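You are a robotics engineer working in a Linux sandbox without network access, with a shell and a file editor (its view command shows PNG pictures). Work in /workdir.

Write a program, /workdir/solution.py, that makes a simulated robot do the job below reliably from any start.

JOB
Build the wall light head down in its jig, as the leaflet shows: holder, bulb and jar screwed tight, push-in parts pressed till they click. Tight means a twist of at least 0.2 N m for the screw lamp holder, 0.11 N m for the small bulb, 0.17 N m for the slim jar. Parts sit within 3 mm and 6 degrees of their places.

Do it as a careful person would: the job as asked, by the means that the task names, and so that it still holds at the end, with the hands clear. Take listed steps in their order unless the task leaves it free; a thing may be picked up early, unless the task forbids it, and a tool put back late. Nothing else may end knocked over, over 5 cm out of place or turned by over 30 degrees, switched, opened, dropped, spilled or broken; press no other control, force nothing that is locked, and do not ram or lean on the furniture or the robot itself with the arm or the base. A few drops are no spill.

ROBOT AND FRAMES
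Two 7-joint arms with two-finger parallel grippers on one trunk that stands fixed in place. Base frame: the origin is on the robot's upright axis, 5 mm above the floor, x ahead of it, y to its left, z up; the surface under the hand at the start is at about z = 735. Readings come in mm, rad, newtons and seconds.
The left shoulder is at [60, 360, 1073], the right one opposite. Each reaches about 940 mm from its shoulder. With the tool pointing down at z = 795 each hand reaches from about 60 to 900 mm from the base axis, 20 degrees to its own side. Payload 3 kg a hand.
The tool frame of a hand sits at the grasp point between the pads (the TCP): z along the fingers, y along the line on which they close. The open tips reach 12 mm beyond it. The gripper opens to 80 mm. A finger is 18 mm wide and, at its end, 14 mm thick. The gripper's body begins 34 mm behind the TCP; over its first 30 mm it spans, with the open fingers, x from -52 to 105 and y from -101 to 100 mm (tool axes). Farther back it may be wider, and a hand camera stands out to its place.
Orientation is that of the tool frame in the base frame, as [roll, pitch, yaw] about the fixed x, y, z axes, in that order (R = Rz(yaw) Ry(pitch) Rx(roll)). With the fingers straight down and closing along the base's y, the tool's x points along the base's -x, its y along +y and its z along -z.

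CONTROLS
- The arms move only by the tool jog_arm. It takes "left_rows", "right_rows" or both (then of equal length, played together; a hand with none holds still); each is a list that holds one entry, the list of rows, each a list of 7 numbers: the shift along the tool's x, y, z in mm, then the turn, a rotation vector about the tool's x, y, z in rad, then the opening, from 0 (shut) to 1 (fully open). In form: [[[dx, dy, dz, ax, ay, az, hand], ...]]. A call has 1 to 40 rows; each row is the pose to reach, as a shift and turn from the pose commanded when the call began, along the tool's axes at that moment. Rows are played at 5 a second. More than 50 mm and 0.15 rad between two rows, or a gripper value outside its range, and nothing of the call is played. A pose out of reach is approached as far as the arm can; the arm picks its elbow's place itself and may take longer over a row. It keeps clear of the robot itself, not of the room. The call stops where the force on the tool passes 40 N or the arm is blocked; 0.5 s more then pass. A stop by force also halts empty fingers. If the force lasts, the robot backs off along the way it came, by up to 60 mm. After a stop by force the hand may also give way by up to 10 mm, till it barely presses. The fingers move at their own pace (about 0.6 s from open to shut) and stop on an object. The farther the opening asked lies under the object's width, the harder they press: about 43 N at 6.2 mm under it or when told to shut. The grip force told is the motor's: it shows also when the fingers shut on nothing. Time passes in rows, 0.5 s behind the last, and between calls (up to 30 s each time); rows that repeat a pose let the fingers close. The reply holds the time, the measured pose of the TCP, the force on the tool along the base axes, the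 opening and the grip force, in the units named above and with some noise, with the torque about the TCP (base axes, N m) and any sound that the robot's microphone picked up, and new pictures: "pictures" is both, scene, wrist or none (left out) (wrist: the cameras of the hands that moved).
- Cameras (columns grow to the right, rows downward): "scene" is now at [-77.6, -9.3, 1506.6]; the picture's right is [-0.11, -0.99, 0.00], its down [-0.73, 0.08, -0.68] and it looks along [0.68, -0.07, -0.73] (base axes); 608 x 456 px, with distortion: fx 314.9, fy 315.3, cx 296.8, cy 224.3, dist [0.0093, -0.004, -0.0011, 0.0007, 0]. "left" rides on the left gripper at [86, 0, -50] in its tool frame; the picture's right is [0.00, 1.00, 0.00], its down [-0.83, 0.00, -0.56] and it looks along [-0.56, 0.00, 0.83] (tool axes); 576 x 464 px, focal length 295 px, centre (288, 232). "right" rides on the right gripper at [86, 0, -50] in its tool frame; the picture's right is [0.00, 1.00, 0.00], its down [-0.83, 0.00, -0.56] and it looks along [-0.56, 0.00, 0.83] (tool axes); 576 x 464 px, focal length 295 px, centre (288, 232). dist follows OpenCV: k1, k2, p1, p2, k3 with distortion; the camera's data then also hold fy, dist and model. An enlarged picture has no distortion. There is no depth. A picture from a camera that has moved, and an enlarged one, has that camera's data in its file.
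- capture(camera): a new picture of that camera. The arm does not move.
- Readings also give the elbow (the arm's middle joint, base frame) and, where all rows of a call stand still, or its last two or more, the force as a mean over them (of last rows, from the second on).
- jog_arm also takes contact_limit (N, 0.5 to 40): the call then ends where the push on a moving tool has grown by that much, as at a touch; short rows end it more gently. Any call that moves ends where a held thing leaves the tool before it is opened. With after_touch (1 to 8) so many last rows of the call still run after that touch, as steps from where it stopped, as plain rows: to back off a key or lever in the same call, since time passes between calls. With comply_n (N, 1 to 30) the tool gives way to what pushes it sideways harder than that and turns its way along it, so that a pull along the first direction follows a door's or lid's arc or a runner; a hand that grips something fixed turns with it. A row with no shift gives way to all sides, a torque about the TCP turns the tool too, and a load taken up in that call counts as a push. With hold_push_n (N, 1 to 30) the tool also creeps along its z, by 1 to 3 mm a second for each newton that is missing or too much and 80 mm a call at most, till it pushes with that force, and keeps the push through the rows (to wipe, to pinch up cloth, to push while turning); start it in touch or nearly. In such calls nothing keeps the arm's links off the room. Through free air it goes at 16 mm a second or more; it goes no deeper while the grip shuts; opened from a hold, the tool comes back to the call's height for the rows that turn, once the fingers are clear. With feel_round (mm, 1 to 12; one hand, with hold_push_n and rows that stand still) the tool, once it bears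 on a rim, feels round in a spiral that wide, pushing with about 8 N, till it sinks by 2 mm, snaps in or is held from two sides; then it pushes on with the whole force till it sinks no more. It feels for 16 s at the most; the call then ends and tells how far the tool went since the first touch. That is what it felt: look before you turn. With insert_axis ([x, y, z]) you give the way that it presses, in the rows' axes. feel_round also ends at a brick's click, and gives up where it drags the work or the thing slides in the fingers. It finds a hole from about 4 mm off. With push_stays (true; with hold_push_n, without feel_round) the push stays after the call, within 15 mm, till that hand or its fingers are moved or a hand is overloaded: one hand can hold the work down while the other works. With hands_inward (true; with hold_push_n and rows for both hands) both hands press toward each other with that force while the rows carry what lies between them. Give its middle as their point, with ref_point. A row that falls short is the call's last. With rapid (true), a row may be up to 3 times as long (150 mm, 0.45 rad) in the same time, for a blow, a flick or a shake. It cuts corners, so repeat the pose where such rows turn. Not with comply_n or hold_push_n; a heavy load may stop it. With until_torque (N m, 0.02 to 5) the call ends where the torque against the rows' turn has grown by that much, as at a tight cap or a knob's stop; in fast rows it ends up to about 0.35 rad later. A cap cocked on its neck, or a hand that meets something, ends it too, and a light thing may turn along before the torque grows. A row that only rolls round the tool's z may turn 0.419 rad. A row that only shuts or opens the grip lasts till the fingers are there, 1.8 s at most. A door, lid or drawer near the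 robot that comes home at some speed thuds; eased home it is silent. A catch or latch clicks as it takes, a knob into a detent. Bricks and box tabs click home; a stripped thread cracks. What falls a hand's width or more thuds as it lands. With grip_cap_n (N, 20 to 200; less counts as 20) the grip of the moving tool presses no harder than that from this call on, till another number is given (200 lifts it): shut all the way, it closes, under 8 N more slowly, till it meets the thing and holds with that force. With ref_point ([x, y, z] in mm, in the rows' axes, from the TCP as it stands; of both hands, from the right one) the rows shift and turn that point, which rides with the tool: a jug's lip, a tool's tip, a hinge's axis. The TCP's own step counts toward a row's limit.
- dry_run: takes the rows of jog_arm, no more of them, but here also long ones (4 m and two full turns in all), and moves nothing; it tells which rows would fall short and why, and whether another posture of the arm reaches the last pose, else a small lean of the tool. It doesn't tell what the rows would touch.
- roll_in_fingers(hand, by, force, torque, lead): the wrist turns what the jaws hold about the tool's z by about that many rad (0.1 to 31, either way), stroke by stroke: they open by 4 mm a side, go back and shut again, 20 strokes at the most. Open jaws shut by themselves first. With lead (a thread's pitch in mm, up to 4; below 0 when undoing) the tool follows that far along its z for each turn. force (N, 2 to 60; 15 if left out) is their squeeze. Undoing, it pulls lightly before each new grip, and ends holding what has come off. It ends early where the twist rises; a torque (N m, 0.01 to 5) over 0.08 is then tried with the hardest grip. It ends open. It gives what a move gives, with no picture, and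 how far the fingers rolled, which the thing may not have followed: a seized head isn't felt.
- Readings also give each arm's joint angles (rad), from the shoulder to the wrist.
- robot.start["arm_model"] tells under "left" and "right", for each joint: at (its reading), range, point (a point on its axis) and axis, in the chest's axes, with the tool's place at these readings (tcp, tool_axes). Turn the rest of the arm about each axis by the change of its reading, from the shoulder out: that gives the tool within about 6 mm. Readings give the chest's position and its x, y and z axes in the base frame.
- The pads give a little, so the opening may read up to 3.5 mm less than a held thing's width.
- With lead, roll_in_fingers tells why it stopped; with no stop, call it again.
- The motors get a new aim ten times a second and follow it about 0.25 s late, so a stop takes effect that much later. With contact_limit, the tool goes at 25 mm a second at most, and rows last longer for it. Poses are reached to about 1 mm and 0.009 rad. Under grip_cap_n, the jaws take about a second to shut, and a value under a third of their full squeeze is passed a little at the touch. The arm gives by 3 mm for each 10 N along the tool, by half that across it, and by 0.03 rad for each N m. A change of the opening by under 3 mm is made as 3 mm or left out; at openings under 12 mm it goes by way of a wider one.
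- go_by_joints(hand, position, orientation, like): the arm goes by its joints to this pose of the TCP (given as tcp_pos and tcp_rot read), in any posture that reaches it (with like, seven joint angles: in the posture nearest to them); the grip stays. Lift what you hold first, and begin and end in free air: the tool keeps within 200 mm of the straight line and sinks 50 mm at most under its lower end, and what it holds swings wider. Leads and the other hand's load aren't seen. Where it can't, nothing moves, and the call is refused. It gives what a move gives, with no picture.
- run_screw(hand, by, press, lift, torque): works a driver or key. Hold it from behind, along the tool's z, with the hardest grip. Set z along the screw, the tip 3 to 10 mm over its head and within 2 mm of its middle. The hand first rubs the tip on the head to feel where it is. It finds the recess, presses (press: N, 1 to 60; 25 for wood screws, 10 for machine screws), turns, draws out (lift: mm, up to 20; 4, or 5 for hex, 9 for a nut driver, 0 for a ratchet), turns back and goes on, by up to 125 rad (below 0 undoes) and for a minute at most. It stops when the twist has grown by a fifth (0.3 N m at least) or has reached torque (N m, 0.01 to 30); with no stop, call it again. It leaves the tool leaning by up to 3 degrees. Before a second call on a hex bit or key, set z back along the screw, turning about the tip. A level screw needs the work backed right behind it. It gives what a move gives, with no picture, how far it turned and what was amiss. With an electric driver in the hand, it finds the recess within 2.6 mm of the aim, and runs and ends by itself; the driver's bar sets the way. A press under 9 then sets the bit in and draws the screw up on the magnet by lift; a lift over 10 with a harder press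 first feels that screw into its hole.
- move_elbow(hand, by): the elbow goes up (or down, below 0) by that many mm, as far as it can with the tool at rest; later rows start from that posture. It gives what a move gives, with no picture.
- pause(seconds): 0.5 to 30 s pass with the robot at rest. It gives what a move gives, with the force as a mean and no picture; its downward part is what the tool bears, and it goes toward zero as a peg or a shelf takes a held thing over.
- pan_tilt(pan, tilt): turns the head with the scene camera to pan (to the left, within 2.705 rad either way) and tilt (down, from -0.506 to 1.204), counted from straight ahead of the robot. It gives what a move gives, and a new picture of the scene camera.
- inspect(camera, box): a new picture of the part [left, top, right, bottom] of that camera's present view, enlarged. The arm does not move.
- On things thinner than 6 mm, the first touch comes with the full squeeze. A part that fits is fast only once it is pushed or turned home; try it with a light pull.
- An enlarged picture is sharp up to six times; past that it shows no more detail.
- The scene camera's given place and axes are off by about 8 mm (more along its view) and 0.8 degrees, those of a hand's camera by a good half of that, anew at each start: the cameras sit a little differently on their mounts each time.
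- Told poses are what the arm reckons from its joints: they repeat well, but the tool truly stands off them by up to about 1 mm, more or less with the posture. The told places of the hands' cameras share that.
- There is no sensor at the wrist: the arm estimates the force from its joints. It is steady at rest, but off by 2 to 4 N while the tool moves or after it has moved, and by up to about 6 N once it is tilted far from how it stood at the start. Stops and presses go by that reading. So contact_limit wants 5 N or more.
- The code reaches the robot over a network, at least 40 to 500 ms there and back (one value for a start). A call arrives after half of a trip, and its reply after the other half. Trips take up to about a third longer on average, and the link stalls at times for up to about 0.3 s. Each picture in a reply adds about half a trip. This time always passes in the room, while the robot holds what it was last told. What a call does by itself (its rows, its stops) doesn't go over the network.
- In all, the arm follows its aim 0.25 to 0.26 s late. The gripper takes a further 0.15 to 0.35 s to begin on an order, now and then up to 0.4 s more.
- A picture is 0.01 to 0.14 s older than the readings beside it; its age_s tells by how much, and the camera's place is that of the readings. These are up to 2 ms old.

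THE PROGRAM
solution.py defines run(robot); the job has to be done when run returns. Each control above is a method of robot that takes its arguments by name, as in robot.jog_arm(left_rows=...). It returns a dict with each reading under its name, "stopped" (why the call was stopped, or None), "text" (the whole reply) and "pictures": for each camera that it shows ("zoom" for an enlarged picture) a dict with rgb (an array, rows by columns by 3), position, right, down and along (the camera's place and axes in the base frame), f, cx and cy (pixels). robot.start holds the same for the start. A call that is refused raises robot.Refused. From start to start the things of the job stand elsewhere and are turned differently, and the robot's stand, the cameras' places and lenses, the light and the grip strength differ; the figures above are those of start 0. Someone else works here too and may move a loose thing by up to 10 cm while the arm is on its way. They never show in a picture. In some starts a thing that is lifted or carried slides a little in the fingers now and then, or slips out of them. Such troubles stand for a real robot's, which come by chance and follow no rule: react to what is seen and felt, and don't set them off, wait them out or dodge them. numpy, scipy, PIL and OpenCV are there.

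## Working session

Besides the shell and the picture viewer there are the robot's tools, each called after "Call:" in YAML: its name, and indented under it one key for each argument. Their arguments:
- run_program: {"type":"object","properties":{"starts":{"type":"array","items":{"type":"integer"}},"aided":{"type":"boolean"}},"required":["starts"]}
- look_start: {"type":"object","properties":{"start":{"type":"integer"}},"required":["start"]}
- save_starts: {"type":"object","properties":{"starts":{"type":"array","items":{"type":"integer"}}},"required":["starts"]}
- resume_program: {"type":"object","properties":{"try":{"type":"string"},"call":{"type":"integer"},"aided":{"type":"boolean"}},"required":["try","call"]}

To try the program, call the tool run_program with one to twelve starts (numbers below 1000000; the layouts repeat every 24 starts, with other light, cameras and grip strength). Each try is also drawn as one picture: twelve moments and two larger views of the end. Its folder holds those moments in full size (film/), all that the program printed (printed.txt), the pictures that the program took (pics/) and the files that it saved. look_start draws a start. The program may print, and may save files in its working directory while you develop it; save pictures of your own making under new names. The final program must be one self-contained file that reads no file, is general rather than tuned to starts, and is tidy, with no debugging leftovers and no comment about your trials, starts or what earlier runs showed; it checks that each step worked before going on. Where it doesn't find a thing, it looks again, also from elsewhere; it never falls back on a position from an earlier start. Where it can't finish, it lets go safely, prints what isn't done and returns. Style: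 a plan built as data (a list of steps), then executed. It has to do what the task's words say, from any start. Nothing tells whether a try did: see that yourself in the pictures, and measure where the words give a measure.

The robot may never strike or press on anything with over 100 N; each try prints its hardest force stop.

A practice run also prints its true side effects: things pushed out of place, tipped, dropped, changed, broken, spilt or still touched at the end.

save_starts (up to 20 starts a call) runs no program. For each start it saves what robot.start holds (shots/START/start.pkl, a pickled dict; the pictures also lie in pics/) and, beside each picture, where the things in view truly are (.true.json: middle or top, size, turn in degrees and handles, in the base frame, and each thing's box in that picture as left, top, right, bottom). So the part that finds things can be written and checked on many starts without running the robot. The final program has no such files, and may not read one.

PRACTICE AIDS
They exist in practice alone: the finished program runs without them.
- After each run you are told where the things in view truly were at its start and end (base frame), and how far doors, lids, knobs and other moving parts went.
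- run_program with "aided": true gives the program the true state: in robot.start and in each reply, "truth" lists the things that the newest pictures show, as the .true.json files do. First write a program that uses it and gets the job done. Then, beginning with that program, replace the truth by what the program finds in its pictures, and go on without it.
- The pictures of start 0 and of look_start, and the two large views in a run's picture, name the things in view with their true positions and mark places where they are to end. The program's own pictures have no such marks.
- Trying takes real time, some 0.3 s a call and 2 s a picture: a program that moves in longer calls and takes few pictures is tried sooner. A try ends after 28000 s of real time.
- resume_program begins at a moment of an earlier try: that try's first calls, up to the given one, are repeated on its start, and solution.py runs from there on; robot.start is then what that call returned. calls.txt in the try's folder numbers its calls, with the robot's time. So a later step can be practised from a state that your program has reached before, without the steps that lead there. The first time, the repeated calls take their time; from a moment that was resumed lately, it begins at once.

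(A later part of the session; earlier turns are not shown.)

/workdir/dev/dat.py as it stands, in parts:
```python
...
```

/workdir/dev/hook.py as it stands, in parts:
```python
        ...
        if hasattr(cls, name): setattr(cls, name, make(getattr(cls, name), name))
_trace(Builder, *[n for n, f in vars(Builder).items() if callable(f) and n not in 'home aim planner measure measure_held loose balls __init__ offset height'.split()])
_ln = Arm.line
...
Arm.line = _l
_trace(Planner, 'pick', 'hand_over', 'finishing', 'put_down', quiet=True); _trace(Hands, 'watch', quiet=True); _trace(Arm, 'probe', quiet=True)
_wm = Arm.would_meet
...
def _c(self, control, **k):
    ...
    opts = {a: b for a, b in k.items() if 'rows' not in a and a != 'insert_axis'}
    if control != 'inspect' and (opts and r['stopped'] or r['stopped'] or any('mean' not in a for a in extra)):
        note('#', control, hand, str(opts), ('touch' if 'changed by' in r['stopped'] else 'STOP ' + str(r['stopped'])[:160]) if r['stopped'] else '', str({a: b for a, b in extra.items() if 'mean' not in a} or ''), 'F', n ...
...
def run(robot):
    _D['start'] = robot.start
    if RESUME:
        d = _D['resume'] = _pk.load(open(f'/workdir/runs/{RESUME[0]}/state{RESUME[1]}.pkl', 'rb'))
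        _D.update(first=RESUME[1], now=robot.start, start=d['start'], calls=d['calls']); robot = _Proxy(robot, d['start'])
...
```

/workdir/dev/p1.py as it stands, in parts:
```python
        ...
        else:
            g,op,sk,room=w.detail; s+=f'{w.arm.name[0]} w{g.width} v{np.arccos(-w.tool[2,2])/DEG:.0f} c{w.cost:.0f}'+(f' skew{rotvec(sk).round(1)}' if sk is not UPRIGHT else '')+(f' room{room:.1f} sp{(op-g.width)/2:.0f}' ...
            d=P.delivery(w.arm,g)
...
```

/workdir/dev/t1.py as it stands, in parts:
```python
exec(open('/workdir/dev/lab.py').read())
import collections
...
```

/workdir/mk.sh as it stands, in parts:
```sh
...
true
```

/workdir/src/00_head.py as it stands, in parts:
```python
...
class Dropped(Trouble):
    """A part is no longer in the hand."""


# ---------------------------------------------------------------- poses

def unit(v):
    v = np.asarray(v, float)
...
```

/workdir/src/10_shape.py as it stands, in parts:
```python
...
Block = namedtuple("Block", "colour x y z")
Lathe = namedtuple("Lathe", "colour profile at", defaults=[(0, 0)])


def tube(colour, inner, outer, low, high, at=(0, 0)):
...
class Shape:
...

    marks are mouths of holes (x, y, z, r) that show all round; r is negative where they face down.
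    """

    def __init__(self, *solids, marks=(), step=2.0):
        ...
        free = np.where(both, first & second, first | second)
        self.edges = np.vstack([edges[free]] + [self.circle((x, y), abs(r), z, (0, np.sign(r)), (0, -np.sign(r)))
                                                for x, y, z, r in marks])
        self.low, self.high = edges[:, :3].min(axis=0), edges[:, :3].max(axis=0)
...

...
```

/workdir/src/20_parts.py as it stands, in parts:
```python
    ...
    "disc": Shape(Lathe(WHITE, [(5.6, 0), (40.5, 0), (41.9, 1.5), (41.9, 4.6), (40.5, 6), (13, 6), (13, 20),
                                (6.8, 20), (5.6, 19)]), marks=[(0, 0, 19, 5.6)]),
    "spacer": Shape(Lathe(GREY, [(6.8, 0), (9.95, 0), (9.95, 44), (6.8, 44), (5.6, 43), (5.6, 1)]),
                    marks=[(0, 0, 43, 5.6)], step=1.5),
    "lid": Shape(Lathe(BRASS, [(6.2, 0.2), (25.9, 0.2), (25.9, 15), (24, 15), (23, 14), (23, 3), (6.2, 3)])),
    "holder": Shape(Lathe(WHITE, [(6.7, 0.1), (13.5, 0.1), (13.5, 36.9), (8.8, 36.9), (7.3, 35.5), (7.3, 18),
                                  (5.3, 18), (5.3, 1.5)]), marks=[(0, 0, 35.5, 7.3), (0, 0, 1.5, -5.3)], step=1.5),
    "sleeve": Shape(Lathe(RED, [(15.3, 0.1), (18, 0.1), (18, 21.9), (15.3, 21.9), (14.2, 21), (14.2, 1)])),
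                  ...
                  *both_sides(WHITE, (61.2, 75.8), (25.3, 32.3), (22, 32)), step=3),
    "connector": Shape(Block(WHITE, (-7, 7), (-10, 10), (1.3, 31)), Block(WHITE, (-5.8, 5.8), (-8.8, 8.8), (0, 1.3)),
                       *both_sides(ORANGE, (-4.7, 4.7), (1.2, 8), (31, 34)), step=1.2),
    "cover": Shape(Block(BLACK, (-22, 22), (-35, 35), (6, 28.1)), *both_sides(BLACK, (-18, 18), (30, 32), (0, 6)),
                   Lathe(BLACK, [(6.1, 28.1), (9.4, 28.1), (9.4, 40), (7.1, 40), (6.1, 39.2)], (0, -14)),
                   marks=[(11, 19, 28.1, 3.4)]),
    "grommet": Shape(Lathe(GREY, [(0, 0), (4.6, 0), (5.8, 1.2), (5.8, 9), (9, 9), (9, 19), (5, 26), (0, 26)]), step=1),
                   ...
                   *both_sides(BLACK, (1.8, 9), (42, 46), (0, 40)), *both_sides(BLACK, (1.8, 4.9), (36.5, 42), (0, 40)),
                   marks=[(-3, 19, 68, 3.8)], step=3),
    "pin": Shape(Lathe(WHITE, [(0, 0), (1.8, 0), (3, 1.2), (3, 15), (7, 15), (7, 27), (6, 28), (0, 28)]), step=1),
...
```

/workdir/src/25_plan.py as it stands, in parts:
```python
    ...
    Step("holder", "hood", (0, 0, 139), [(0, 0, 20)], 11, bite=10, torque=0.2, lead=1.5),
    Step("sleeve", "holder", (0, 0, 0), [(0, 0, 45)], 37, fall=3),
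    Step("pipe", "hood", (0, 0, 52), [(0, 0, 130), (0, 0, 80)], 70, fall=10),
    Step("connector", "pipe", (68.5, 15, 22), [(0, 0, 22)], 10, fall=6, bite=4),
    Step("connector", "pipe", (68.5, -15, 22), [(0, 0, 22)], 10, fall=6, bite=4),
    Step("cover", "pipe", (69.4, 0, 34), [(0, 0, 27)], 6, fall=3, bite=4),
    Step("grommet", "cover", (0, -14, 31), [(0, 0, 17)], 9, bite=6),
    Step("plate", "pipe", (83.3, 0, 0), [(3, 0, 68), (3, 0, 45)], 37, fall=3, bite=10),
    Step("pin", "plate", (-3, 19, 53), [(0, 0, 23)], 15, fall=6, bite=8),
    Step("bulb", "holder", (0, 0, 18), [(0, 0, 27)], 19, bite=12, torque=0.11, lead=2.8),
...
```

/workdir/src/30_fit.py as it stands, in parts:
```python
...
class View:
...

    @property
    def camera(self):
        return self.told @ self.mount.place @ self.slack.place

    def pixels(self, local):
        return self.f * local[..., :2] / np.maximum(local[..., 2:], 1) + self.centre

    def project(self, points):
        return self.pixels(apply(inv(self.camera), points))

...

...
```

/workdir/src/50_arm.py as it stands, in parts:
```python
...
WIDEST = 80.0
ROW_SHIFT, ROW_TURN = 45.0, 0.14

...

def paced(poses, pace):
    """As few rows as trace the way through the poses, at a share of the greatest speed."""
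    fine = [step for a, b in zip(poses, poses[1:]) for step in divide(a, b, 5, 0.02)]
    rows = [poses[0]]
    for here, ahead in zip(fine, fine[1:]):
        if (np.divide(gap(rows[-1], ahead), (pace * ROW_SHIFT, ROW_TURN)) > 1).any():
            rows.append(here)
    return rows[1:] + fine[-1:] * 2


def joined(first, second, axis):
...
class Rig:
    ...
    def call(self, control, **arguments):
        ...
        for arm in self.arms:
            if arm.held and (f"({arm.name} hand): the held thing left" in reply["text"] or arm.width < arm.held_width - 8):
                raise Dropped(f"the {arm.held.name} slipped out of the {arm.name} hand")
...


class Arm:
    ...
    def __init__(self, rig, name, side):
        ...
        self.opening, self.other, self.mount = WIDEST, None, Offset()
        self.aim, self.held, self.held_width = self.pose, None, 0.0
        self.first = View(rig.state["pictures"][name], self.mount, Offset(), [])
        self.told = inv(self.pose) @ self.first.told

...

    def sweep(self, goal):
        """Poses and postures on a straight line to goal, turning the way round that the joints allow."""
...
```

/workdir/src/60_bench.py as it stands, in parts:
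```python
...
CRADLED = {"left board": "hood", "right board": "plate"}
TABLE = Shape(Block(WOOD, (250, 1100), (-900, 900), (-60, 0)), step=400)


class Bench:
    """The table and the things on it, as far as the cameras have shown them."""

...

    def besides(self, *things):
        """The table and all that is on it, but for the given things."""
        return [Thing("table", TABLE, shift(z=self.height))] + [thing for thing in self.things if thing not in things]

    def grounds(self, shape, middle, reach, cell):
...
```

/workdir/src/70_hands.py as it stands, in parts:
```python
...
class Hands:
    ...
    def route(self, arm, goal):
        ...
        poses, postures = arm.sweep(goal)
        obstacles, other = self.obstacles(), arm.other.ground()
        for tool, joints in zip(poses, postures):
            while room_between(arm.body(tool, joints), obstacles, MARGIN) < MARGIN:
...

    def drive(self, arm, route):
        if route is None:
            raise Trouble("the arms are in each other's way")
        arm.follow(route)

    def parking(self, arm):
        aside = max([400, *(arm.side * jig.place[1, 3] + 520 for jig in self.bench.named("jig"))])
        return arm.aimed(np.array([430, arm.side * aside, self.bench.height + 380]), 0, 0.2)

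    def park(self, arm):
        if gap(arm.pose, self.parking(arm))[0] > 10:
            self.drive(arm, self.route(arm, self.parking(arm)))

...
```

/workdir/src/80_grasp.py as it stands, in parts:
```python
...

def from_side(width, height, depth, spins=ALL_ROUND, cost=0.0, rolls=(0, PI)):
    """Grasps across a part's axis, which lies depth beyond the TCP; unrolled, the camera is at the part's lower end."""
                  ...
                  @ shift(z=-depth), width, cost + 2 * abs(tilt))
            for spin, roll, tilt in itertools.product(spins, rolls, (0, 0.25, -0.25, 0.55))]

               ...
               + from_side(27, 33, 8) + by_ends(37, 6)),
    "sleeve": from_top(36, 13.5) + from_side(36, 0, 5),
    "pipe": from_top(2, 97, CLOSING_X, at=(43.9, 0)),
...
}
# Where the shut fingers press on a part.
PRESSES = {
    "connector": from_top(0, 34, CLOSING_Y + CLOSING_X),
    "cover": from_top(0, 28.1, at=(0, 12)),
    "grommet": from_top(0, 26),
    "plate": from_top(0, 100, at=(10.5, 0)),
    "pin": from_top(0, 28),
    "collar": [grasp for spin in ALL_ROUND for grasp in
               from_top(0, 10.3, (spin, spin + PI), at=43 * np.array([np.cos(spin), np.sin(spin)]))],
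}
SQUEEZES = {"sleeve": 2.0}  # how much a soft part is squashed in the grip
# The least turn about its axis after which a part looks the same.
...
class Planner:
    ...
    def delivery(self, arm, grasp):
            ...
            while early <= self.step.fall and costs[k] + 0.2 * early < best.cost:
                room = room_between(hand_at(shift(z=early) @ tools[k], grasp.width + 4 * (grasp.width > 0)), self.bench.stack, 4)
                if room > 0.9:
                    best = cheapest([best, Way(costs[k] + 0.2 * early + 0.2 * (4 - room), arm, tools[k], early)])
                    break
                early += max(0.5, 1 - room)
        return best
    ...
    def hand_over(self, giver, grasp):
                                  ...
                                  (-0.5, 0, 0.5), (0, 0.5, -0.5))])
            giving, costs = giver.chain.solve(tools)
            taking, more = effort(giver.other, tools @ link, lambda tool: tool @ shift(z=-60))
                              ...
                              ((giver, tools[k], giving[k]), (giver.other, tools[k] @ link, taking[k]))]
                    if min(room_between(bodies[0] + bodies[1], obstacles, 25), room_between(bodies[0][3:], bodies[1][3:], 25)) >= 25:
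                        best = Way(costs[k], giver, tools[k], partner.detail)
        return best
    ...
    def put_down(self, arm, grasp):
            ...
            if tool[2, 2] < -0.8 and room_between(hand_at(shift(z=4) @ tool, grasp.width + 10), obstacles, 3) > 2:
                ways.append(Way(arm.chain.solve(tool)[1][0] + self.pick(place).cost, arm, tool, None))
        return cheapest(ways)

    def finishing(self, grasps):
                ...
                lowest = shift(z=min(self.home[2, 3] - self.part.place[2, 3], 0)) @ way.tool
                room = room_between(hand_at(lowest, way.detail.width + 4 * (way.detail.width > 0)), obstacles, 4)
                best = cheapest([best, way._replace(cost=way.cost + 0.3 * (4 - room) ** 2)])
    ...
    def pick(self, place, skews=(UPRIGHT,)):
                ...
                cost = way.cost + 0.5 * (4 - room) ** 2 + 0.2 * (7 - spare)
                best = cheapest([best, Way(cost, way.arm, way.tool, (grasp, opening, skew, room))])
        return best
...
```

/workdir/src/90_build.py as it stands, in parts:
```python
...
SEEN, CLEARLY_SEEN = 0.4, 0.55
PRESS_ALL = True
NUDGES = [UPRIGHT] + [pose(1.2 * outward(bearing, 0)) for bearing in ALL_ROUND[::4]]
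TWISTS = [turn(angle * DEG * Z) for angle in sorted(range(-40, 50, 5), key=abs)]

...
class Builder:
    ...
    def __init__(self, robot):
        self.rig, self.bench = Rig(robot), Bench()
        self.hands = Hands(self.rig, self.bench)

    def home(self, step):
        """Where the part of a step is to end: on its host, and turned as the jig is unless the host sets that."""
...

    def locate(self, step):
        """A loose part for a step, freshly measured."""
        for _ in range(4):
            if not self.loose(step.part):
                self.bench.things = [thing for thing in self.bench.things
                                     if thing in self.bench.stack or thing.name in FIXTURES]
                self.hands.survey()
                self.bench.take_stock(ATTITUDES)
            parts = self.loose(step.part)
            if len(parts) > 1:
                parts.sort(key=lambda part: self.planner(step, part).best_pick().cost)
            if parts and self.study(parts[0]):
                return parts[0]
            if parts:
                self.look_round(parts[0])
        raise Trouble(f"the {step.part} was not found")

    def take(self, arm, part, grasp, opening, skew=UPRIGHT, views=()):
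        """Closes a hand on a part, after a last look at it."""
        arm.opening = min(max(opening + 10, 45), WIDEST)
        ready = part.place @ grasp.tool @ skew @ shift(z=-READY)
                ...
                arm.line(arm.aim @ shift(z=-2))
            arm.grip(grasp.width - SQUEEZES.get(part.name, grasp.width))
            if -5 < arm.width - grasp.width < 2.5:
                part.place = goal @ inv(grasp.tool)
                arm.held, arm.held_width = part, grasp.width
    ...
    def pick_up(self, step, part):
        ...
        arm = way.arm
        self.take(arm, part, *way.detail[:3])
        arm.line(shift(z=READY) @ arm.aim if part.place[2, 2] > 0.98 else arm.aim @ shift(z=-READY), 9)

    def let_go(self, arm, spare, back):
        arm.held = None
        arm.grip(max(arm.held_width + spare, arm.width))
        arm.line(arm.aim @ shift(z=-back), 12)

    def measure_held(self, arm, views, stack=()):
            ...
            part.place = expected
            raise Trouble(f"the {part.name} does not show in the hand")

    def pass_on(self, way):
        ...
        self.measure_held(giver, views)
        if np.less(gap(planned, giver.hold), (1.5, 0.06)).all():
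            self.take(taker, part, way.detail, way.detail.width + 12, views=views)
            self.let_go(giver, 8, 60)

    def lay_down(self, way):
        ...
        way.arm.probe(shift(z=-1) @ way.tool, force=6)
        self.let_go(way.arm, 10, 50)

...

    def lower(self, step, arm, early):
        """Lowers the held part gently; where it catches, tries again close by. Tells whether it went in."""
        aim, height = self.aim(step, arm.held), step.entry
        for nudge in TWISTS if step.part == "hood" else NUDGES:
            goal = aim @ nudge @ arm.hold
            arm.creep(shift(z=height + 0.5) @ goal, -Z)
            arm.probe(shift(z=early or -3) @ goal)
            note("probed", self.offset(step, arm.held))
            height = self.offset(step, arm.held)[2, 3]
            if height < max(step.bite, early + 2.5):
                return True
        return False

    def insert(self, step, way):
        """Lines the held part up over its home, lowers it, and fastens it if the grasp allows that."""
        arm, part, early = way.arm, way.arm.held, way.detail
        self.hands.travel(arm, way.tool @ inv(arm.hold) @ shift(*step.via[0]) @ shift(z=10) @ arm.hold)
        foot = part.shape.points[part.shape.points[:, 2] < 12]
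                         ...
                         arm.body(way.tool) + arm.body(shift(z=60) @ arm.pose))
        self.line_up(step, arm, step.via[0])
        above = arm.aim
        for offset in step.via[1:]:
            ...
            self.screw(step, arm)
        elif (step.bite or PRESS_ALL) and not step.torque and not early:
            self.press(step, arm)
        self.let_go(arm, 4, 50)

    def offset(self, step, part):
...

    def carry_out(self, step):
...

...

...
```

View /workdir/v/a.png

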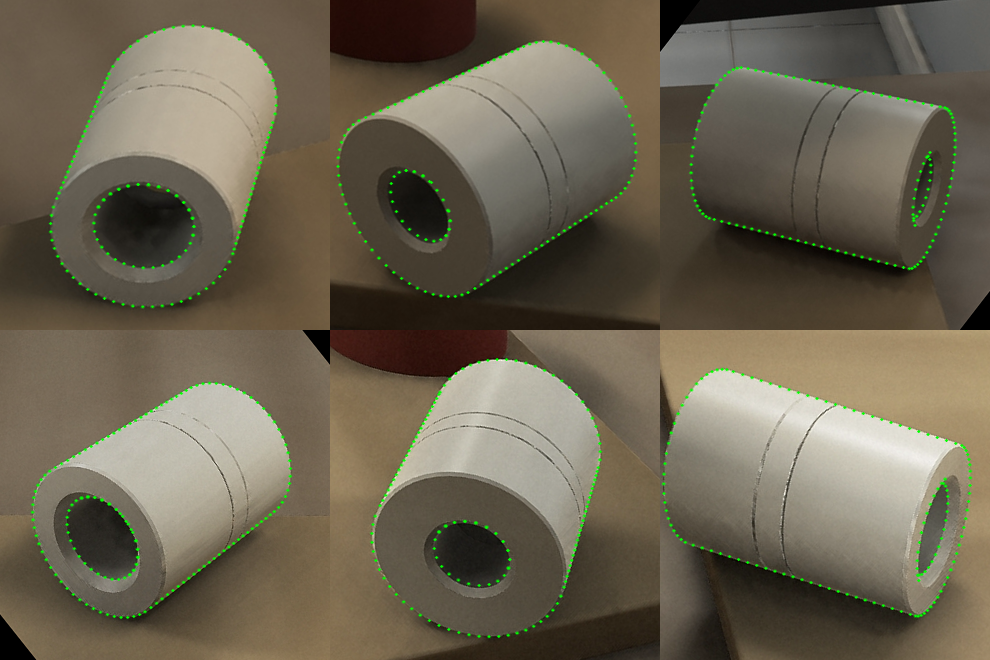

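```bash
cd /workdir && python3 - <<'E'
exec(open('dev/lab.py').read())
for run in('015_start16','015_start20','013_start12'):
    B,p,V=meas(run,26); B.measure(p,V,twins(p))
    for v in V:
        e=apply(inv(p.place),v.camera[:3,3]); a=np.arctan2(e[1],e[0])+np.linspace(-.7,.7,30); z=np.arange(3,34,0.1)
        P=np.stack(np.broadcast_arrays(13.5*np.cos(a)[:,None],13.5*np.sin(a)[:,None],z),-1)
        g=cv2.remap(v.rgb,v.project(apply(p.place,P)).astype('f4'),None,1).mean((0,2)); d=g-cv2.blur(g[:,None],(1,15))[:,0]
        k=d.argmin(); d2=d.copy(); d2[max(k-10,0):k+10]=0; print(z[k].round(1),d[k].round(),z[d2.argmin()].round(1),d2.min().round(),end=' | ')
    print()
B,p,V=meas('015_start19',53); B.measure(p,V,twins(p)); edge_report(V,p)
v=V[1]; e=apply(inv(p.place),v.camera[:3,3]); print(e)
cv2.imwrite('v/a.png',np.hstack([rectify(v,p.place,(7*np.sign(e[0]),0,0),Y,Z,(-14,14),(-4,38),9,tick=2,gamma=1),rectify(v,p.place,(0,10*np.sign(e[1]),0),X,Z,(-14,14),(-4,38),9,tick=2,gamma=1.5)]))
E
```

```text
18.1 -15.0 13.7 -9.0 | 14.0 -31.0 18.4 -15.0 | 14.0 -23.0 18.3 -22.0 | 
18.1 -59.0 13.7 -18.0 | 13.9 -43.0 18.2 -37.0 | 18.1 -60.0 13.7 -20.0 | 
14.1 -23.0 18.5 -19.0 | 18.1 -23.0 13.7 -8.0 | 14.0 -42.0 18.3 -17.0 | 
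connector line *,-10,1.3 n13: 0.00 0.08 0.01 e0.01 | line *,-8.8,0 n20: 0.00 -0.04 0.03 e0.00 | line *,10,1.3 n12: 0.00 -0.04 0.02 e0.00 | line *,10,31 n24: 0.00 -0.03 -0.02 e0.01 | line *,8.8,1.3 n20: 0.00 -0.31 -0.98 e0.06 | line -4.7,*,31 n12: -0.87 0.00 -0.48 e0.02 | line -4.7,*,34 n12: -0.40 0.00 0.40 e0.01 | line -5.8,*,0 n15: -0.03 0.00 -0.02 e0.02 | line -5.8,*,1.3 n14: 0.68 0.00 -0.88 e0.01 | line -7,*,1.3 n34: -0.16 0.00 0.63 e0.10 | line -7,*,31 n17: -0.03 0.00 0.03 e0.02 | line -7,-10,* n49: -0.12 0.01 0.00 e0.04 | line -7,10,* n25: -0.05 0.04 0.00 e0.03 | line 4.7,*,34 n12: 0.50 0.00 0.32 e0.02 | line 5.8,*,0 n15: 0.00 0.00 -0.01 e0.01 | line 5.8,*,1.3 n15: -0.61 0.00 -0.33 e0.03 | line 7,*,31 n33: -0.10 0.00 0.39 e0.09 | line 7,-10,* n23: 0.01 -0.01 0.00 e0.01 | line 7,10,* n50: -0.01 0.06 0.00 e0.02
[-139.57  114.83 -101.61]
```

View /workdir/v/a.png

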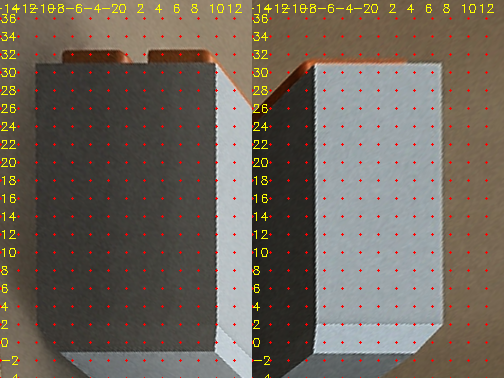

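```bash
cd /workdir && python3 - <<'E'
from ed import *
sub('''Lathe = namedtuple("Lathe", "colour profile at", defaults=[(0, 0)])
''','''Lathe = namedtuple("Lathe", "colour profile at", defaults=[(0, 0)])
Mark = namedtuple("Mark", "r z facing at", defaults=[(0, 1), (0, 0)])  # facing is the normal: outward and upward
''')
sub('''    marks are mouths of holes (x, y, z, r) that show all round; r is negative where they face down.
''','''    marks are circles that show on the surface: seams, and the mouths of holes.
''')
sub('''[self.circle((x, y), abs(r), z, (0, np.sign(r)), (0, -np.sign(r)))
                                                for x, y, z, r in marks])''','''[self.circle(at, r, z, facing, np.negative(facing))
                                                for r, z, facing, at in marks])''')
sub('marks=[(0, 0, 19, 5.6)]','marks=[Mark(5.6, 19)]')
sub('marks=[(0, 0, 43, 5.6)]','marks=[Mark(5.6, 43)]')
sub('''(5.3, 18), (5.3, 1.5)]), marks=[(0, 0, 35.5, 7.3), (0, 0, 1.5, -5.3)], step=1.5),''','''(5.3, 18), (5.3, 1.5)]), step=1.5,
                    marks=[Mark(7.3, 35.5), Mark(8.8, 36.9), Mark(5.3, 1.5, (0, -1)), Mark(13.5, 13.85, (1, 0))]),''')
sub('marks=[(11, 19, 28.1, 3.4)]','marks=[Mark(3.4, 28.1, at=(11, 19))]')
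sub('marks=[(-3, 19, 68, 3.8)]','marks=[Mark(3.8, 68, at=(-3, 19))]')
sub('''(1.3, 31)), Block(WHITE, (-5.8, 5.8), (-8.8, 8.8), (0, 1.3)),
                       *both_sides(ORANGE, (-4.7, 4.7)''','''(2, 31)), Block(WHITE, (-5.8, 5.8), (-8.8, 8.8), (0, 2)),
                       *both_sides(ORANGE, (-5, 5)''')
E
sed -i "s/r'study (\\\\w+)\\\\n(?:.\*(?:watch|res).\*\\\\n)\*.\* m(\\\\d+) \\\\1 3'/r'study (\\\\w+)\\\\n(?:(?!.* m\\\\d\\\\d\\\\d ).*\\\\n)*.* m(\\\\d+) \\\\1 3'/" dev/t1.py; grep finditer dev/t1.py; ls runs/010_start3/m | head -3; python3 dev/t1.py 0 & python3 dev/t1.py 1; wait
```

```text
    for m in re.finditer(r'study (\w+)\n(?:(?!.* m\d\d\d ).*\n)*.* m(\d+) \1 3',t):
holder 90/78 87/70 89/76
pipe 84/9 88/7 84/9
connector 95/71 105/69 102/63 104/69 105/69 102/68 108/83 103/75 65/96(15s16m054) 65/112(15s16m055) 97/69 95/72 77/67
cover 81/65 78/60 75/60
grommet 11/18(15s14m062) 66/49 68/53
plate 80/14 79/17 79/15
pin 85/32 61/13 85/20 84/24 85/25 82/23 85/31 85/32 85/26
bulb 78/10 83/4 80/10
jar 60/32 60/45
holder 91/77 90/71 56/85(15s20m026)
pipe 89/8 85/10 86/9
connector 104/75 103/71 103/71 102/71 101/70 108/71 99/71 73/96(15s18m054) 73/96(15s18m055) 73/95(15s18m056) 123/76 104/73 109/75 105/73 109/75
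cover 82/65 75/58 75/57
grommet 67/48 73/45 69/48 73/50 2/2(15s18m066) 77/56 66/46
plate 82/14 80/15 83/23 76/20
pin 82/26 82/30 81/28 81/29 84/24 91/45 84/36 84/31 80/36 82/27
bulb 77/13 76/11 78/9
jar 26/24(15s18m103) 65/37 63/39ls: cannot access 'runs/010_start3/m': No such file or directory
```

```bash
cd /workdir && ./lg 015_start16 15 | head -36 | cut -c1-170; grep -h "verify" runs/015_start{15,18,19,20}/log.txt -B1 | grep -A1 " jar " | cut -c1-150
```

```text
1098 ===== step 15 jar t=1726 cpu=323
1109 m098 jar 3 share 0.61 moved [-0.4 0.8 0.1] 0.9deg truth err [ 0.5 0.6 -0.1] tilt 88.4/88
1109 pick -> (3.68 right <597.1 -529.4 772.9|0.3 1.6 -10.6> (G(w52 t-90 z48) 66.00 <0.0 0.0 0.0|0.0 0.0 0.0> 4.00))
1112 m099 jar 1 share 0.72 moved [0.5 0.4 0.9] 1.1deg truth err [1. 0.9 0.8] tilt 89.4/88
1116 grip right 0 -> 49.90 33.10
1117 hand_over -> (1.20 right <511.4 240.0 844.6|46.6 22.3 -115.7> G(w52 t-0 z85))
1117 pass_on (1.20 right <511.4 240.0 844.6|46.6 22.3 -115.7> G(w52 t-0 z85))
1123 m100 jar 2 share 0.63 moved [0.6 0. 1. ] 0.1deg truth err [-0.3 -0.1 1.2] tilt 51.7/51
1123 hand_over -> (1.20 right <511.4 240.0 844.6|46.6 22.3 -115.9> G(w52 t-0 z85))
1123 pass_on (1.20 right <511.4 240.0 844.6|46.6 22.3 -115.9> G(w52 t-0 z85))
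1129 m101 jar 2 share 0.66 moved [ 0.2 -1.2 -1.3] 0.3deg truth err [-0.5 -0.7 0.8] tilt 52.0/51
1129 hand_over -> (1.20 right <511.4 240.0 844.6|46.7 22.3 -115.7> G(w52 t-0 z85))
1129 pass_on (1.20 right <511.4 240.0 844.6|46.7 22.3 -115.7> G(w52 t-0 z85))
1135 m102 jar 2 share 0.71 moved [-0.3 0.4 0.2] 0.3deg truth err [-0.2 -0.8 0.7] tilt 51.5/51
1138 m103 jar 3 share 0.62 moved [-0. -0.1 -1. ] 0.2deg truth err [-0.2 -0.8 -0.3] tilt 51.7/51
1142 grip left 0 -> 50.40 33.10
1143 grip right 60 -> 60.00 0.10
1144 insert jar (0.02 left <491.8 -90.3 977.0|-0.0 0.1 82.5> 0.00)
1154 m104 jar 4 share 0.51 moved [0.3 1.2 0.7] 0.7deg truth err [0.3 0.6 0.4] tilt 0.6/1
1154 m105 jar 4 share 0.52 moved [-0. -0.1 -0. ] 0.0deg truth err [0.3 0.6 0.4] tilt 0.6/1
1159 m106 jar 4 share 0.55 moved [ 0.2 0.2 -0.3] 0.1deg truth err [ 0.4 0.5 -0.3] tilt 0.6/1
1159 m107 jar 4 share 0.54 moved [-0. -0. 0.] 0.0deg truth err [ 0.4 0.5 -0.2] tilt 0.6/1
1164 m108 jar 4 share 0.66 moved [ 0.2 -0.3 0.3] 0.3deg truth err [-0.3 0.2 0.1] tilt 0.8/1
1164 lower jar left 0.00
1166 probed <-0.5 0.7 3.8|-0.2 -0.1 -0.0>
1166 screw jar left
1169 # roll_in_fingers left {'hand': 'left', 'by': 30, 'force': 20, 'torque': 0.22950000000000004, 'lead': 3} STOP the twist at the wrist rose to the torque asked for {'s
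1170 grip left 64.20 -> 64.20 0.10
1179 m109 jar 4 share 0.65 moved [ 0.6 -0.7 3.1] 0.1deg truth err [-0.5 -0.1 -0. ] tilt 0.4/0
1179 verify 0.65 <-1.0 0.9 3.4|-0.0 0.1 0.0>
1179 drive_home jar jar
1179 finishing -> (0.02 left <491.3 -91.0 979.5|-0.1 -0.4 89.3> G(w52 t-0 z85))
1184 m110 jar 1 share 0.73 moved [ 0.4 1.1 -0.1] 0.3deg truth err [-0.1 1.1 -0.1] tilt 0.6/0
1189 grip left 0 -> 51.80 33.00
1189 screw jar left
1190 grip left 56 -> 55.90 0.10
1311    m119 jar 4 share 0.59 moved [-0.1  0.4  0.4] 0.5deg truth err [ 0.4  1.1 -0.7] tilt 0.3/0
1311    verify 0.59 <-0.1 0.3 0.2|-0.2 0.4 -0.0>
--
1283    m111 jar 4 share 0.70 moved [-0.4 -0.4  0.9] 0.5deg truth err [ 0.7 -0.2 -0.6] tilt 0.2/0
1283    verify 0.70 <-0.2 -0.4 0.7|0.6 -0.2 -0.0>
--
1456    m134 jar 4 share 0.64 moved [ 0.3 -1.   0.4] 1.4deg truth err [ 0.9  0.3 -0. ] tilt 1.8/0
1456    verify 0.64 <1.1 -0.3 0.6|0.1 -1.4 -0.0>
--
1193    m107 jar 4 share 0.64 moved [-0.4  0.7 -1. ] 0.8deg truth err [-0.5  0.6 -1.8] tilt 0.7/0
1193    verify 0.64 <-0.3 -0.3 -1.1|-0.3 -0.8 -0.0>
```

```bash
cd /workdir && ./tx 015_start16 1166 1169; ./rd 015_start16 left 1165-1170; for r in 15 18 19 20; do n=$(grep -E "roll_in_fingers.*'lead': 3" runs/015_start$r/texts.txt | cut -d' ' -f1 | head -1); h=$(grep -E "^$n " runs/015_start$r/texts.txt | grep -oE "'hand': '[a-z]+" | cut -c10-); ./tx 015_start$r $n | cut -c100-; ./rd 015_start$r $h $((n-3)) $n; ./lg 015_start$r 15 | grep probed | head -1; done; grep -hoE "roll_in_fingers.*'lead': [0-9.]+|rolled[^;]*" runs/01[35]*/texts.txt | sed -E 's/roll_in.*lead.: //' | paste - - | sort | tr '\n' '|' | cut -c1-1500
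```

```text
1166 jog_arm {'contact_limit': 7} t: 1828.8 ; stops so far: 1, the hardest at 41 N ; stopped in row 5 (left hand): the force on the tool changed by as much as was asked; the commanded pose now lies on the row's line, as far along as the tool got
1169 roll_in_fingers {'hand': 'left', 'by': 30, 'force': 20, 'torque': 0.22950000000000004, 'lead': 3} t: 1846.9 ; stops so far: 1, the hardest at 41 N ; fingers rolled: 0.698 ; strokes: 2 ; stopped: the twist at the wrist rose to the torque asked for
1165 1827.2 [490.3 -90.3 990.5] [3.141 0.019 1.437] F [0.8 0.6 0.3] w 50.1 
1166 1828.8 [491.4 -90.1 979.0] [3.142 0.017 1.436] F [1.2 -0.5 1.8] w 50.1 
1168 1832.0 [491.3 -90.5 979.0] [3.14 0.014 1.438] F [1.3 -0.6 -0.4] w 50.1 
1169 1846.9 [490.9 -91.0 978.7] [3.14 0.007 0.586] F [1.6 0.9 0.5] w 64.2 
1170 1848.2 [490.9 -91.0 978.7] [3.14 0.007 0.586] F [1.7 0.9 0.6] w 64.2 
: 3} t: 2136.0 ; stops so far: 5, the hardest at 42 N ; fingers rolled: 4.59 ; strokes: 4 ; stopped: the twist at the wrist rose to the torque asked for
1298 2106.4 [622.0 -21.4 982.6] [3.138 0.0 -1.801] F [-2.3 0.2 -0.6] w 51.5 
1301 2136.0 [621.4 -21.3 980.5] [3.136 0.001 -2.458] F [-0.2 0.0 -0.6] w 65.5 
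1298 probed <-0.5 -0.3 3.4|-0.1 0.2 0.0>
 3} t: 1851.1 ; stops so far: 1, the hardest at 50 N ; fingers rolled: 3.944 ; strokes: 5 ; stopped: the twist at the wrist rose to the torque asked for
1270 1812.0 [676.5 -58.6 985.5] [-3.135 0.007 1.91] F [-0.8 -4.3 2.6] w 51.0 
1273 1851.1 [674.6 -57.7 982.5] [-3.133 0.003 1.492] F [0.1 -2.1 2.0] w 65.3 
1270 probed <0.4 -0.2 3.4|-0.0 -0.4 -0.0>
 3} t: 2221.6 ; fingers rolled: 4.59 ; strokes: 4 ; stopped: the twist at the wrist rose to the torque asked for
1443 2189.9 [497.6 80.1 978.5] [3.138 0.038 1.916] F [-0.6 -2.3 -0.5] w 51.4 
1446 2221.6 [497.5 80.2 976.1] [3.135 0.026 1.378] F [-2.3 -1.2 -1.0] w 65.9 
1443 probed <1.2 -0.1 3.3|-0.2 -0.3 0.0>
 3} t: 2206.7 ; stops so far: 1, the hardest at 42 N ; fingers rolled: 4.59 ; strokes: 4 ; stopped: the twist at the wrist rose to the torque asked for
1180 2175.2 [627.0 128.5 992.9] [3.138 0.017 2.056] F [-0.6 0.2 0.5] w 50.9 
1183 2206.7 [626.6 129.2 989.7] [-3.14 0.021 1.471] F [-1.1 0.1 1.0] w 64.3 
1180 probed <0.1 -0.2 3.8|0.1 0.2 -0.0>
1.5	rolled: 15.533 |1.5	rolled: 15.708 |1.5	rolled: 15.708 |1.5	rolled: 15.708 |1.5	rolled: 15.708 |1.5	rolled: 15.708 |1.5	rolled: 15.708 |1.5	rolled: 15.708 |1.5	rolled: 15.708 |1.5	rolled: 15.882 |1.5	rolled: 18.151 |1.5	rolled: 18.326 |1.5	rolled: 18.326 |1.5	rolled: 18.5 |1.5	rolled: 18.5 |1.5	rolled: 18.5 |1.5	rolled: 18.675 |1.5	rolled: 18.675 |1.5	rolled: 18.675 |1.5	rolled: 18.85 |1.5	rolled: 3.229 |1.5	rolled: 3.456 |1.5	rolled: 3.7 |1.5	rolled: 3.752 |1.5	rolled: 3.752 |1.5	rolled: 3.77 |1.5	rolled: 3.77 |1.5	rolled: 3.77 |1.5	rolled: 4.136 |1.5	rolled: 6.353 |2.8	rolled: 12.113 |2.8	rolled: 12.13 |2.8	rolled: 12.305 |2.8	rolled: 12.584 |3	rolled: 0.698 |3	rolled: 3.944 |3	rolled: 4.59 |3	rolled: 4.59 |3	rolled: 4.59 |
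```

```bash
cd /workdir && python3 - <<'E'
from ed import *
# ---- head, plan
sub('''    """A part is no longer in the hand."""
''','''    """A part is no longer in the hand."""


class Stuck(Trouble):
    """Trying again would not help."""
''')
sub('(68.5, 15, 22), [(0, 0, 22)], 10, fall=6','(68.5, 15, 22), [(0, 0, 22)], 10, fall=6')
sub('(68.5, -15, 22), [(0, 0, 22)], 10, fall=6','(68.5, -15, 22), [(0, 0, 22)], 10, fall=10')
sub('37, fall=3, bite=10),\n    Step("pin"','37, fall=3),\n    Step("pin"')
sub('15, fall=6, bite=8)','15, fall=9, bite=8)')
# ---- arm
method('paced','''
def paced(poses, pace):
    """As few rows as trace the way through the poses, at a share of the greatest speed and slower on the way down."""
    fine = [step for a, b in zip(poses, poses[1:]) for step in divide(a, b, 4, 0.02)]
    rows = [poses[0]]
    for here, ahead in zip(fine, fine[1:]):
        if np.greater([*gap(rows[-1], ahead), (rows[-1] - ahead)[2, 3]], (pace * ROW_SHIFT, ROW_TURN, ROW_DROP)).any():
            rows.append(here)
    return rows[1:] + fine[-1:] * 2
''')
sub('ROW_SHIFT, ROW_TURN = 45.0, 0.14','ROW_SHIFT, ROW_TURN, ROW_DROP = 45.0, 0.14, 18.0')
sub('''        self.aim, self.held, self.held_width = self.pose, None, 0.0
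''','''        self.aim, self.held, self.held_width = self.pose, None, 0.0
        self.shunned = []  # tool poses at which the present step went wrong
''')
sub('arm.width < arm.held_width - 8)','arm.width < arm.held_width - 9)')
sub('''    def sweep(self''','''    def raise_elbow(self):
        """Brings the elbow back over the line from shoulder to wrist if it has swung aside."""
        shoulder, elbow, wrist = self.chain.forward(self.joints)[1][0, 1::2]
        if abs((elbow - shoulder) @ unit(np.cross(Z, wrist - shoulder))) > 70:
            self.rig.call("move_elbow", hand=self.name, by=100)

    def sweep(self''')
# ---- bench
sub('''step=400)
''','''step=400)
# From the jig, which stands in the middle of the table: the wall at its left end and the side table at its right end.
SURROUNDINGS = Shape(Block(GREY, (-900, 900), (690, 1200), (0, 1200)), Block(WHITE, (-300, 900), (-1200, -720), (0, 200)),
                     step=900)
''')
sub('''    def besides(self, *things):
        """The table and all that is on it, but for the given things."""
        return [Thing("table", TABLE, shift(z=self.height))] + [thing for thing in self.things if thing not in things]
''','''    @property
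    def surroundings(self):
        return [Thing("surroundings", SURROUNDINGS, pose(jig.place[:3, 3])) for jig in self.named("jig")]

    def besides(self, *things):
        """The table and all that is on it and round it, but for the given things."""
        return [Thing("table", TABLE, shift(z=self.height)), *self.surroundings,
                *(thing for thing in self.things if thing not in things)]
''')
# ---- hands
sub('''        obstacles, other = self.obstacles(), arm.other.ground()
''','''        obstacles = [thing for thing in self.obstacles() if thing.shape is not SURROUNDINGS]
        other = arm.other.ground() + self.bench.surroundings
''')
method('drive','''
    def drive(self, arm, route):
        """Follows a route with the elbow up, in legs that are the shorter the nearer the elbow is to the wall."""
        if route is None:
            raise Trouble("the arms are in each other's way")
        while route:
            arm.raise_elbow()
            room = min([thing.distance(arm.read("elbow")[None], 900) for thing in self.bench.surroundings], default=200)
            count = max(3, int((room - 100) / 20))
            arm.follow(route[:count])
            route = route[count:]
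''')
# ---- grasps
sub('''def from_side(width, height, depth, spins=ALL_ROUND, cost=0.0, rolls=(0, PI)):''','''def from_side(width, height, depth, spins=ALL_ROUND, cost=0.0, rolls=(0, PI), tilts=(0, 0.25, -0.25, 0.55)):''')
sub('itertools.product(spins, rolls, (0, 0.25, -0.25, 0.55))]','itertools.product(spins, rolls, tilts)]')
sub('''from_top(36, 13.5) + from_side''','''from_top(36, 13.5, tilts=TILTS[:3]) + from_side''')
sub('# Where the shut fingers press on a part.','# Where the fingertips press on a part, and how far apart they are.')
sub('''    "plate": from_top(0, 100, at=(10.5, 0)),
''','')
sub('''    "collar": [grasp for spin in ALL_ROUND for grasp in
               from_top(0, 10.3, (spin, spin + PI), at=43 * np.array([np.cos(spin), np.sin(spin)]))],
''','''    "collar": [grasp for grasp in from_side(65, 18.8, 12, tilts=(0.25, -0.25, 0.42, -0.42)) if grasp.tool[2, 2] < 0],
''')
sub('SQUEEZES = {"sleeve": 2.0}  # how much a soft part is squashed in the grip','SQUEEZES = {"sleeve": 5.5}  # how much a soft part is squashed in the grip while it is carried')
method('effort','''
def effort(arm, tools, way=None):
    """What it costs an arm to reach each tool pose, and the pose beside it that way gives."""
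    postures, cost = arm.chain.solve(tools)
    if way:
        cost = np.maximum(cost, arm.chain.track([way(tool) for tool in tools], postures, 10)[1])
    for shunned in arm.shunned:
        apart = np.linalg.norm(np.subtract(tools, shunned) / (0.5, 0.5, 0.5, 100), axis=(1, 2))
        cost += 2 * np.maximum(1 - apart / 1.5, 0)
    return postures, cost
''')
sub('giving, costs = giver.chain.solve(tools)','giving, costs = effort(giver, tools)')
sub('''                room = room_between(hand_at(shift(z=early) @ tools[k], grasp.width + 4 * (grasp.width > 0)), self.bench.stack, 4)
                if room > 0.9:
                    best = cheapest([best, Way(costs[k] + 0.2 * early + 0.2 * (4 - room), arm, tools[k], early)])
                    break
''','''                room = room_between(hand_at(shift(z=early) @ tools[k], grasp.width + 4), self.bench.stack, 4)
                if room > -0.3:
                    cost = costs[k] + 0.2 * early + 0.2 * (4 - room) + 4 * max(0.9 - room, 0)
                    best = cheapest([best, Way(cost, arm, tools[k], early)])
                if room > 0.9:
                    break
''')
sub('''                    if min(room_between(bodies[0] + bodies[1], obstacles, 25), room_between(bodies[0][3:], bodies[1][3:], 25)) >= 25:
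''','''                    if (room_between(bodies[0] + bodies[1], obstacles, 25) >= 25
                            and all(room_between(one, other[3:], 50) >= 50 for one, other in (bodies, bodies[::-1]))):
''')
sub('''                ways.append(Way(arm.chain.solve(tool)[1][0] + self.pick(place).cost, arm, tool, None))
        return cheapest(ways)
''','''                ways.append(Way(effort(arm, [tool])[1][0] + min(self.pick(place).cost, 100), arm, tool, None))
        return cheapest(ways)
''')
sub('(grasp, opening, skew, room))])','(grasp, opening, skew))])')
sub('*way.detail[:3])','*way.detail)')
sub('room = room_between(hand_at(lowest, way.detail.width + 4 * (way.detail.width > 0)), obstacles, 4)','room = room_between(hand_at(lowest, way.detail.width + 4 * (self.step.torque > 0)), obstacles, 4)')
# ---- build
sub('PRESS_ALL = True\n','')
sub('TWISTS = [turn(angle * DEG * Z) for angle in sorted(range(-40, 50, 5), key=abs)]','TWISTS = [turn(angle * DEG * Z) for angle in sorted(range(-40, 50, 5), key=abs) if angle]')
method('locate','''
    def locate(self, step):
        """A loose part for a step, freshly measured."""
        surveys = 0
        for _ in range(6):
            if not self.loose(step.part) and surveys < 2:
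                surveys += 1
                self.hands.survey()
                self.bench.things = [thing for thing in self.bench.things
                                     if thing in self.bench.stack or thing.name in FIXTURES]
                self.bench.take_stock(ATTITUDES)
            parts = self.loose(step.part)
            if len(parts) > 1:
                parts.sort(key=lambda part: self.planner(step, part).best_pick().cost)
            if parts and self.study(parts[0]):
                return parts[0]
            if parts:
                self.look_round(parts[0])
        raise Stuck(f"the {step.part} was not found")
''')
sub('''            arm.grip(grasp.width - SQUEEZES.get(part.name, grasp.width))
            if -5 < arm.width - grasp.width < 2.5:
''','''            arm.grip(grasp.width - SQUEEZES.get(part.name, grasp.width))
            if -5 < arm.width - grasp.width + SQUEEZES.get(part.name, 0) < 2.5:
''')
method('pick_up','''
    def pick_up(self, way, part):
        arm, self.origin = way.arm, part.place
        self.take(arm, part, *way.detail)
        arm.line(shift(z=READY) @ arm.aim if part.place[2, 2] > 0.98 else arm.aim @ shift(z=-READY), 9)
''')
sub('''        self.hands = Hands(self.rig, self.bench)
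''','''        self.hands = Hands(self.rig, self.bench)
        self.origin = None  # where the part in hand was taken from
''')
sub('''        arm.line(arm.aim @ shift(z=-back), 12)
''','''        arm.play(divide(arm.aim, pose(back) @ arm.aim, 12))
''')
sub('def let_go(self, arm, spare, back):\n','def let_go(self, arm, spare, back):\n        """Opens the fingers a little and draws the hand back by the given shift."""\n')
sub('self.let_go(giver, 8, 60)','self.let_go(giver, 8, -60 * giver.aim[:3, 2])')
sub('self.let_go(way.arm, 10, 50)','self.let_go(way.arm, 10, -50 * way.tool[:3, 2])')
sub('''            raise Trouble(f"the {part.name} does not show in the hand")''','''            raise (Trouble if arm.read("finger_force") > 0.5 else Dropped)(f"the {part.name} does not show in the hand")''')
sub('(1.5, 0.06)).all():\n            self.take(taker','(2.2, 0.06)).all():\n            self.take(taker')
method('lower','''
    def lower(self, step, arm, early):
        """Lowers the held part gently; where it catches, tries again close by. Tells whether it went in."""
        aim, height = self.aim(step, arm.held), step.entry
        for nudge in NUDGES + TWISTS * (step.part == "hood"):
            goal = aim @ nudge @ arm.hold
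            arm.creep(shift(z=height + 0.5) @ goal, -Z)
            for force in (7, 9, 9, 9, 9):
                arm.probe(shift(z=early - 0.7 if early else -3) @ goal, force)
                note("probed", self.offset(step, arm.held))
                before, height = height, self.offset(step, arm.held)[2, 3]
                if height < max(step.bite, early + 2):
                    return True
                if force > 7 and height > before - 0.7:
                    break
        return False
''')
sub('''        self.line_up(step, arm, step.via[0])
''','''        if part.name in SQUEEZES:
            arm.grip(arm.held_width - 2)
        self.line_up(step, arm, step.via[0])
''')
sub('''        elif (step.bite or PRESS_ALL) and not step.torque and not early:
            self.press(step, arm)
        self.let_go(arm, 4, 50)
''','''        elif step.bite and not step.torque and not early:
            self.press(step, arm)
        self.let_go(arm, 4, -50 * arm.aim[:3, 2])
''')
sub('def insert(self, step, way):','def insert(self, way, step):')
method('screw','''
    def roll(self, arm, **options):
        self.rig.call("roll_in_fingers", hand=arm.name, **options)
        arm.opening = arm.width

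    def screw(self, step, arm):
        """Turns a part till it is tight, with a twist well over the least one; one that is jammed is undone first."""
        self.hands.park(arm.other)
        if self.rig.fastened:
            self.roll(arm, by=-6, force=40, torque=2 * step.torque, lead=-step.lead)
            self.rig.fastened = False
            arm.grip(0)
            arm.probe(shift(z=-step.entry) @ arm.aim)
        for _ in range(6):
            if not self.rig.fastened:
                self.roll(arm, by=30, force=20, torque=1.35 * step.torque, lead=step.lead)
''')
method('drive_home','''
    def screw_home(self, way, step, part):
        self.take(way.arm, part, way.detail, way.detail.width + 8)
        way.arm.held = None
        self.screw(step, way.arm)
        self.let_go(way.arm, 4, 50 * Z)

    def press_home(self, way, step):
        arm = way.arm
        arm.grip(way.detail.width)
        self.hands.travel(arm, shift(z=12) @ way.tool)
        arm.probe(shift(z=-step.entry) @ way.tool)
        self.press(step, arm)
        arm.play(divide(arm.aim, shift(z=30) @ way.tool, 12))
''')
method('advance','''
    def attempt(self, act, way, *details):
        """Acts in a way, if there is one; a way that goes wrong is shunned afterwards."""
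        if np.isinf(way.cost):
            return False
        try:
            act(way, *details)
        except Trouble:
            way.arm.shunned.append(way.tool)
            raise
        return True

    def put_away(self, step, arm):
        """Lays a held part on a free spot, or else back where it came from."""
        way = self.planner(step, arm.held).put_down(arm, Grasp(arm.hold, arm.held_width, 0))
        return self.attempt(self.lay_down, cheapest([way, Way(200, arm, self.origin @ arm.hold, None)]))

    def advance(self, step, count):
        """Does the next thing that a step needs, after which the stack holds count things; tells when all is done."""
        arm = next((arm for arm in self.rig.arms if arm.held), None)
        if arm:
            planner, grasp = self.planner(step, arm.held), Grasp(arm.hold, arm.held_width, 0)
            acted = (self.attempt(self.insert, planner.delivery(arm, grasp), step)
                     or self.attempt(self.pass_on, planner.hand_over(arm, grasp)) or self.put_away(step, arm))
        elif len(self.bench.stack) < count:
            part = self.locate(step)
            acted = self.attempt(self.pick_up, self.planner(step, part).best_pick(), part)
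        else:
            part = self.bench.stack[-1]
            if self.is_home(step, part) and (self.rig.fastened or not step.bite):
                return True
            planner = self.planner(step, part)
            if step.torque:
                straight = [grasp for grasp in GRASPS[part.name] if grasp.tool[2, 2] < -0.999]
                acted = self.attempt(self.screw_home, planner.finishing(straight), step, part)
            else:
                acted = self.attempt(self.press_home, planner.finishing(PRESSES[part.name]), step)
        if not acted:
            raise Trouble(f"no hand can get at the {step.part}")
        return False
''')
method('carry_out','''
    def carry_out(self, step):
        count, troubles = len(self.bench.stack) + 1, []
        self.rig.fastened = False
        for arm in self.rig.arms:
            arm.shunned = []
        for _ in range(20):
            try:
                if self.advance(step, count):
                    return
            except Trouble as trouble:
                troubles.append(trouble)
                for arm in self.rig.arms:
                    if arm.held and isinstance(trouble, Dropped):
                        part, arm.held = arm.held, None
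                        self.look_round(part)
                if len(troubles) > 6 or isinstance(trouble, Stuck):
                    raise
        raise Stuck(f"the {step.part} does not go home")
''')
sub('''def run(robot):
    builder = Builder(robot)
    builder.look_about()
    for step in PLAN:
        builder.carry_out(step)
''','''def run(robot):
    builder, steps = Builder(robot), list(PLAN)
    try:
        builder.look_about()
        while steps:
            builder.carry_out(steps[0])
            del steps[0]
        print("The wall light is built.")
    except Trouble as trouble:
        print(f"Stopped, as {trouble}. Not done: {', '.join(step.part for step in steps)}.")
    for arm in builder.rig.arms:
        try:
            if arm.held:
                builder.put_away(steps[0], arm)
            builder.hands.park(arm)
        except Trouble as trouble:
            print(f"The {arm.name} hand is not clear, as {trouble}.")
''')
sub('''PRESSES = {
''','''PRESSES = {
    "hood": from_top(0, 150),
    "disc": from_top(14, 20),
    "spacer": from_top(13, 44),
    "lid": from_top(36, 15),
    "sleeve": from_top(30, 22),
    "pipe": from_top(76, 110),
    "plate": from_top(0, 100, at=(10.5, 0)),
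''')
E
sed -i "s/'drive_home','CRASH'/'press_home','screw_home','CRASH'/" tr; sed -i 's/g,op,sk,room=w.detail;/g,op,sk=w.detail; room=P.room_for(w.tool,op,b.besides(part),-2);/' dev/p1.py
./mk.sh 99 015_start18 16; ./mk.sh 99 015_start16 15; ./mk.sh 99 015_start16 14
```

```text
call 1283
call 1098
call 1053
```

```bash
cd /workdir && python3 - <<'E'
from ed import *
sub('''    _D['start'] = robot.start
    if RESUME:
''','''    global RESUME
    _D['start'] = robot.start
    if robot.start['t'] > 5:
        import glob; best = 9
        for f in glob.glob('/workdir/runs/*/state*.pkl'):
            try: n = _pk.load(open(f, 'rb'))['calls'] if f.split('/')[-2].endswith(_os.getcwd().split('_')[-1]) else 0; dt = abs(float(_re.search(rf'^{n} ([\\d.]+)', open(_os.path.dirname(f) + '/calls.txt').read(), _re.M)[1]) - robot.start['t'])
            except Exception: continue
            if dt < best: best, RESUME = dt, (f.split('/')[-2], int(f.split('state')[-1][:-4]))
    if RESUME:
''')
sub("_trace(Planner,","_trace(Arm, 'nothing'); _trace(Planner,")
sub("'home aim planner measure measure_held loose balls __init__ offset height'","'home aim planner measure measure_held loose balls __init__ offset height attempt roll'")
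sub("    if control != 'inspect' and (opts and","    if control == 'move_elbow': note('ELBOW', hand, np.array(r[hand + '_elbow']), np.array(r[hand + '_joint angles']), r['stopped'])\n    if control != 'inspect' and (opts and")
E
./mk.sh
```

```text
(no output)
```

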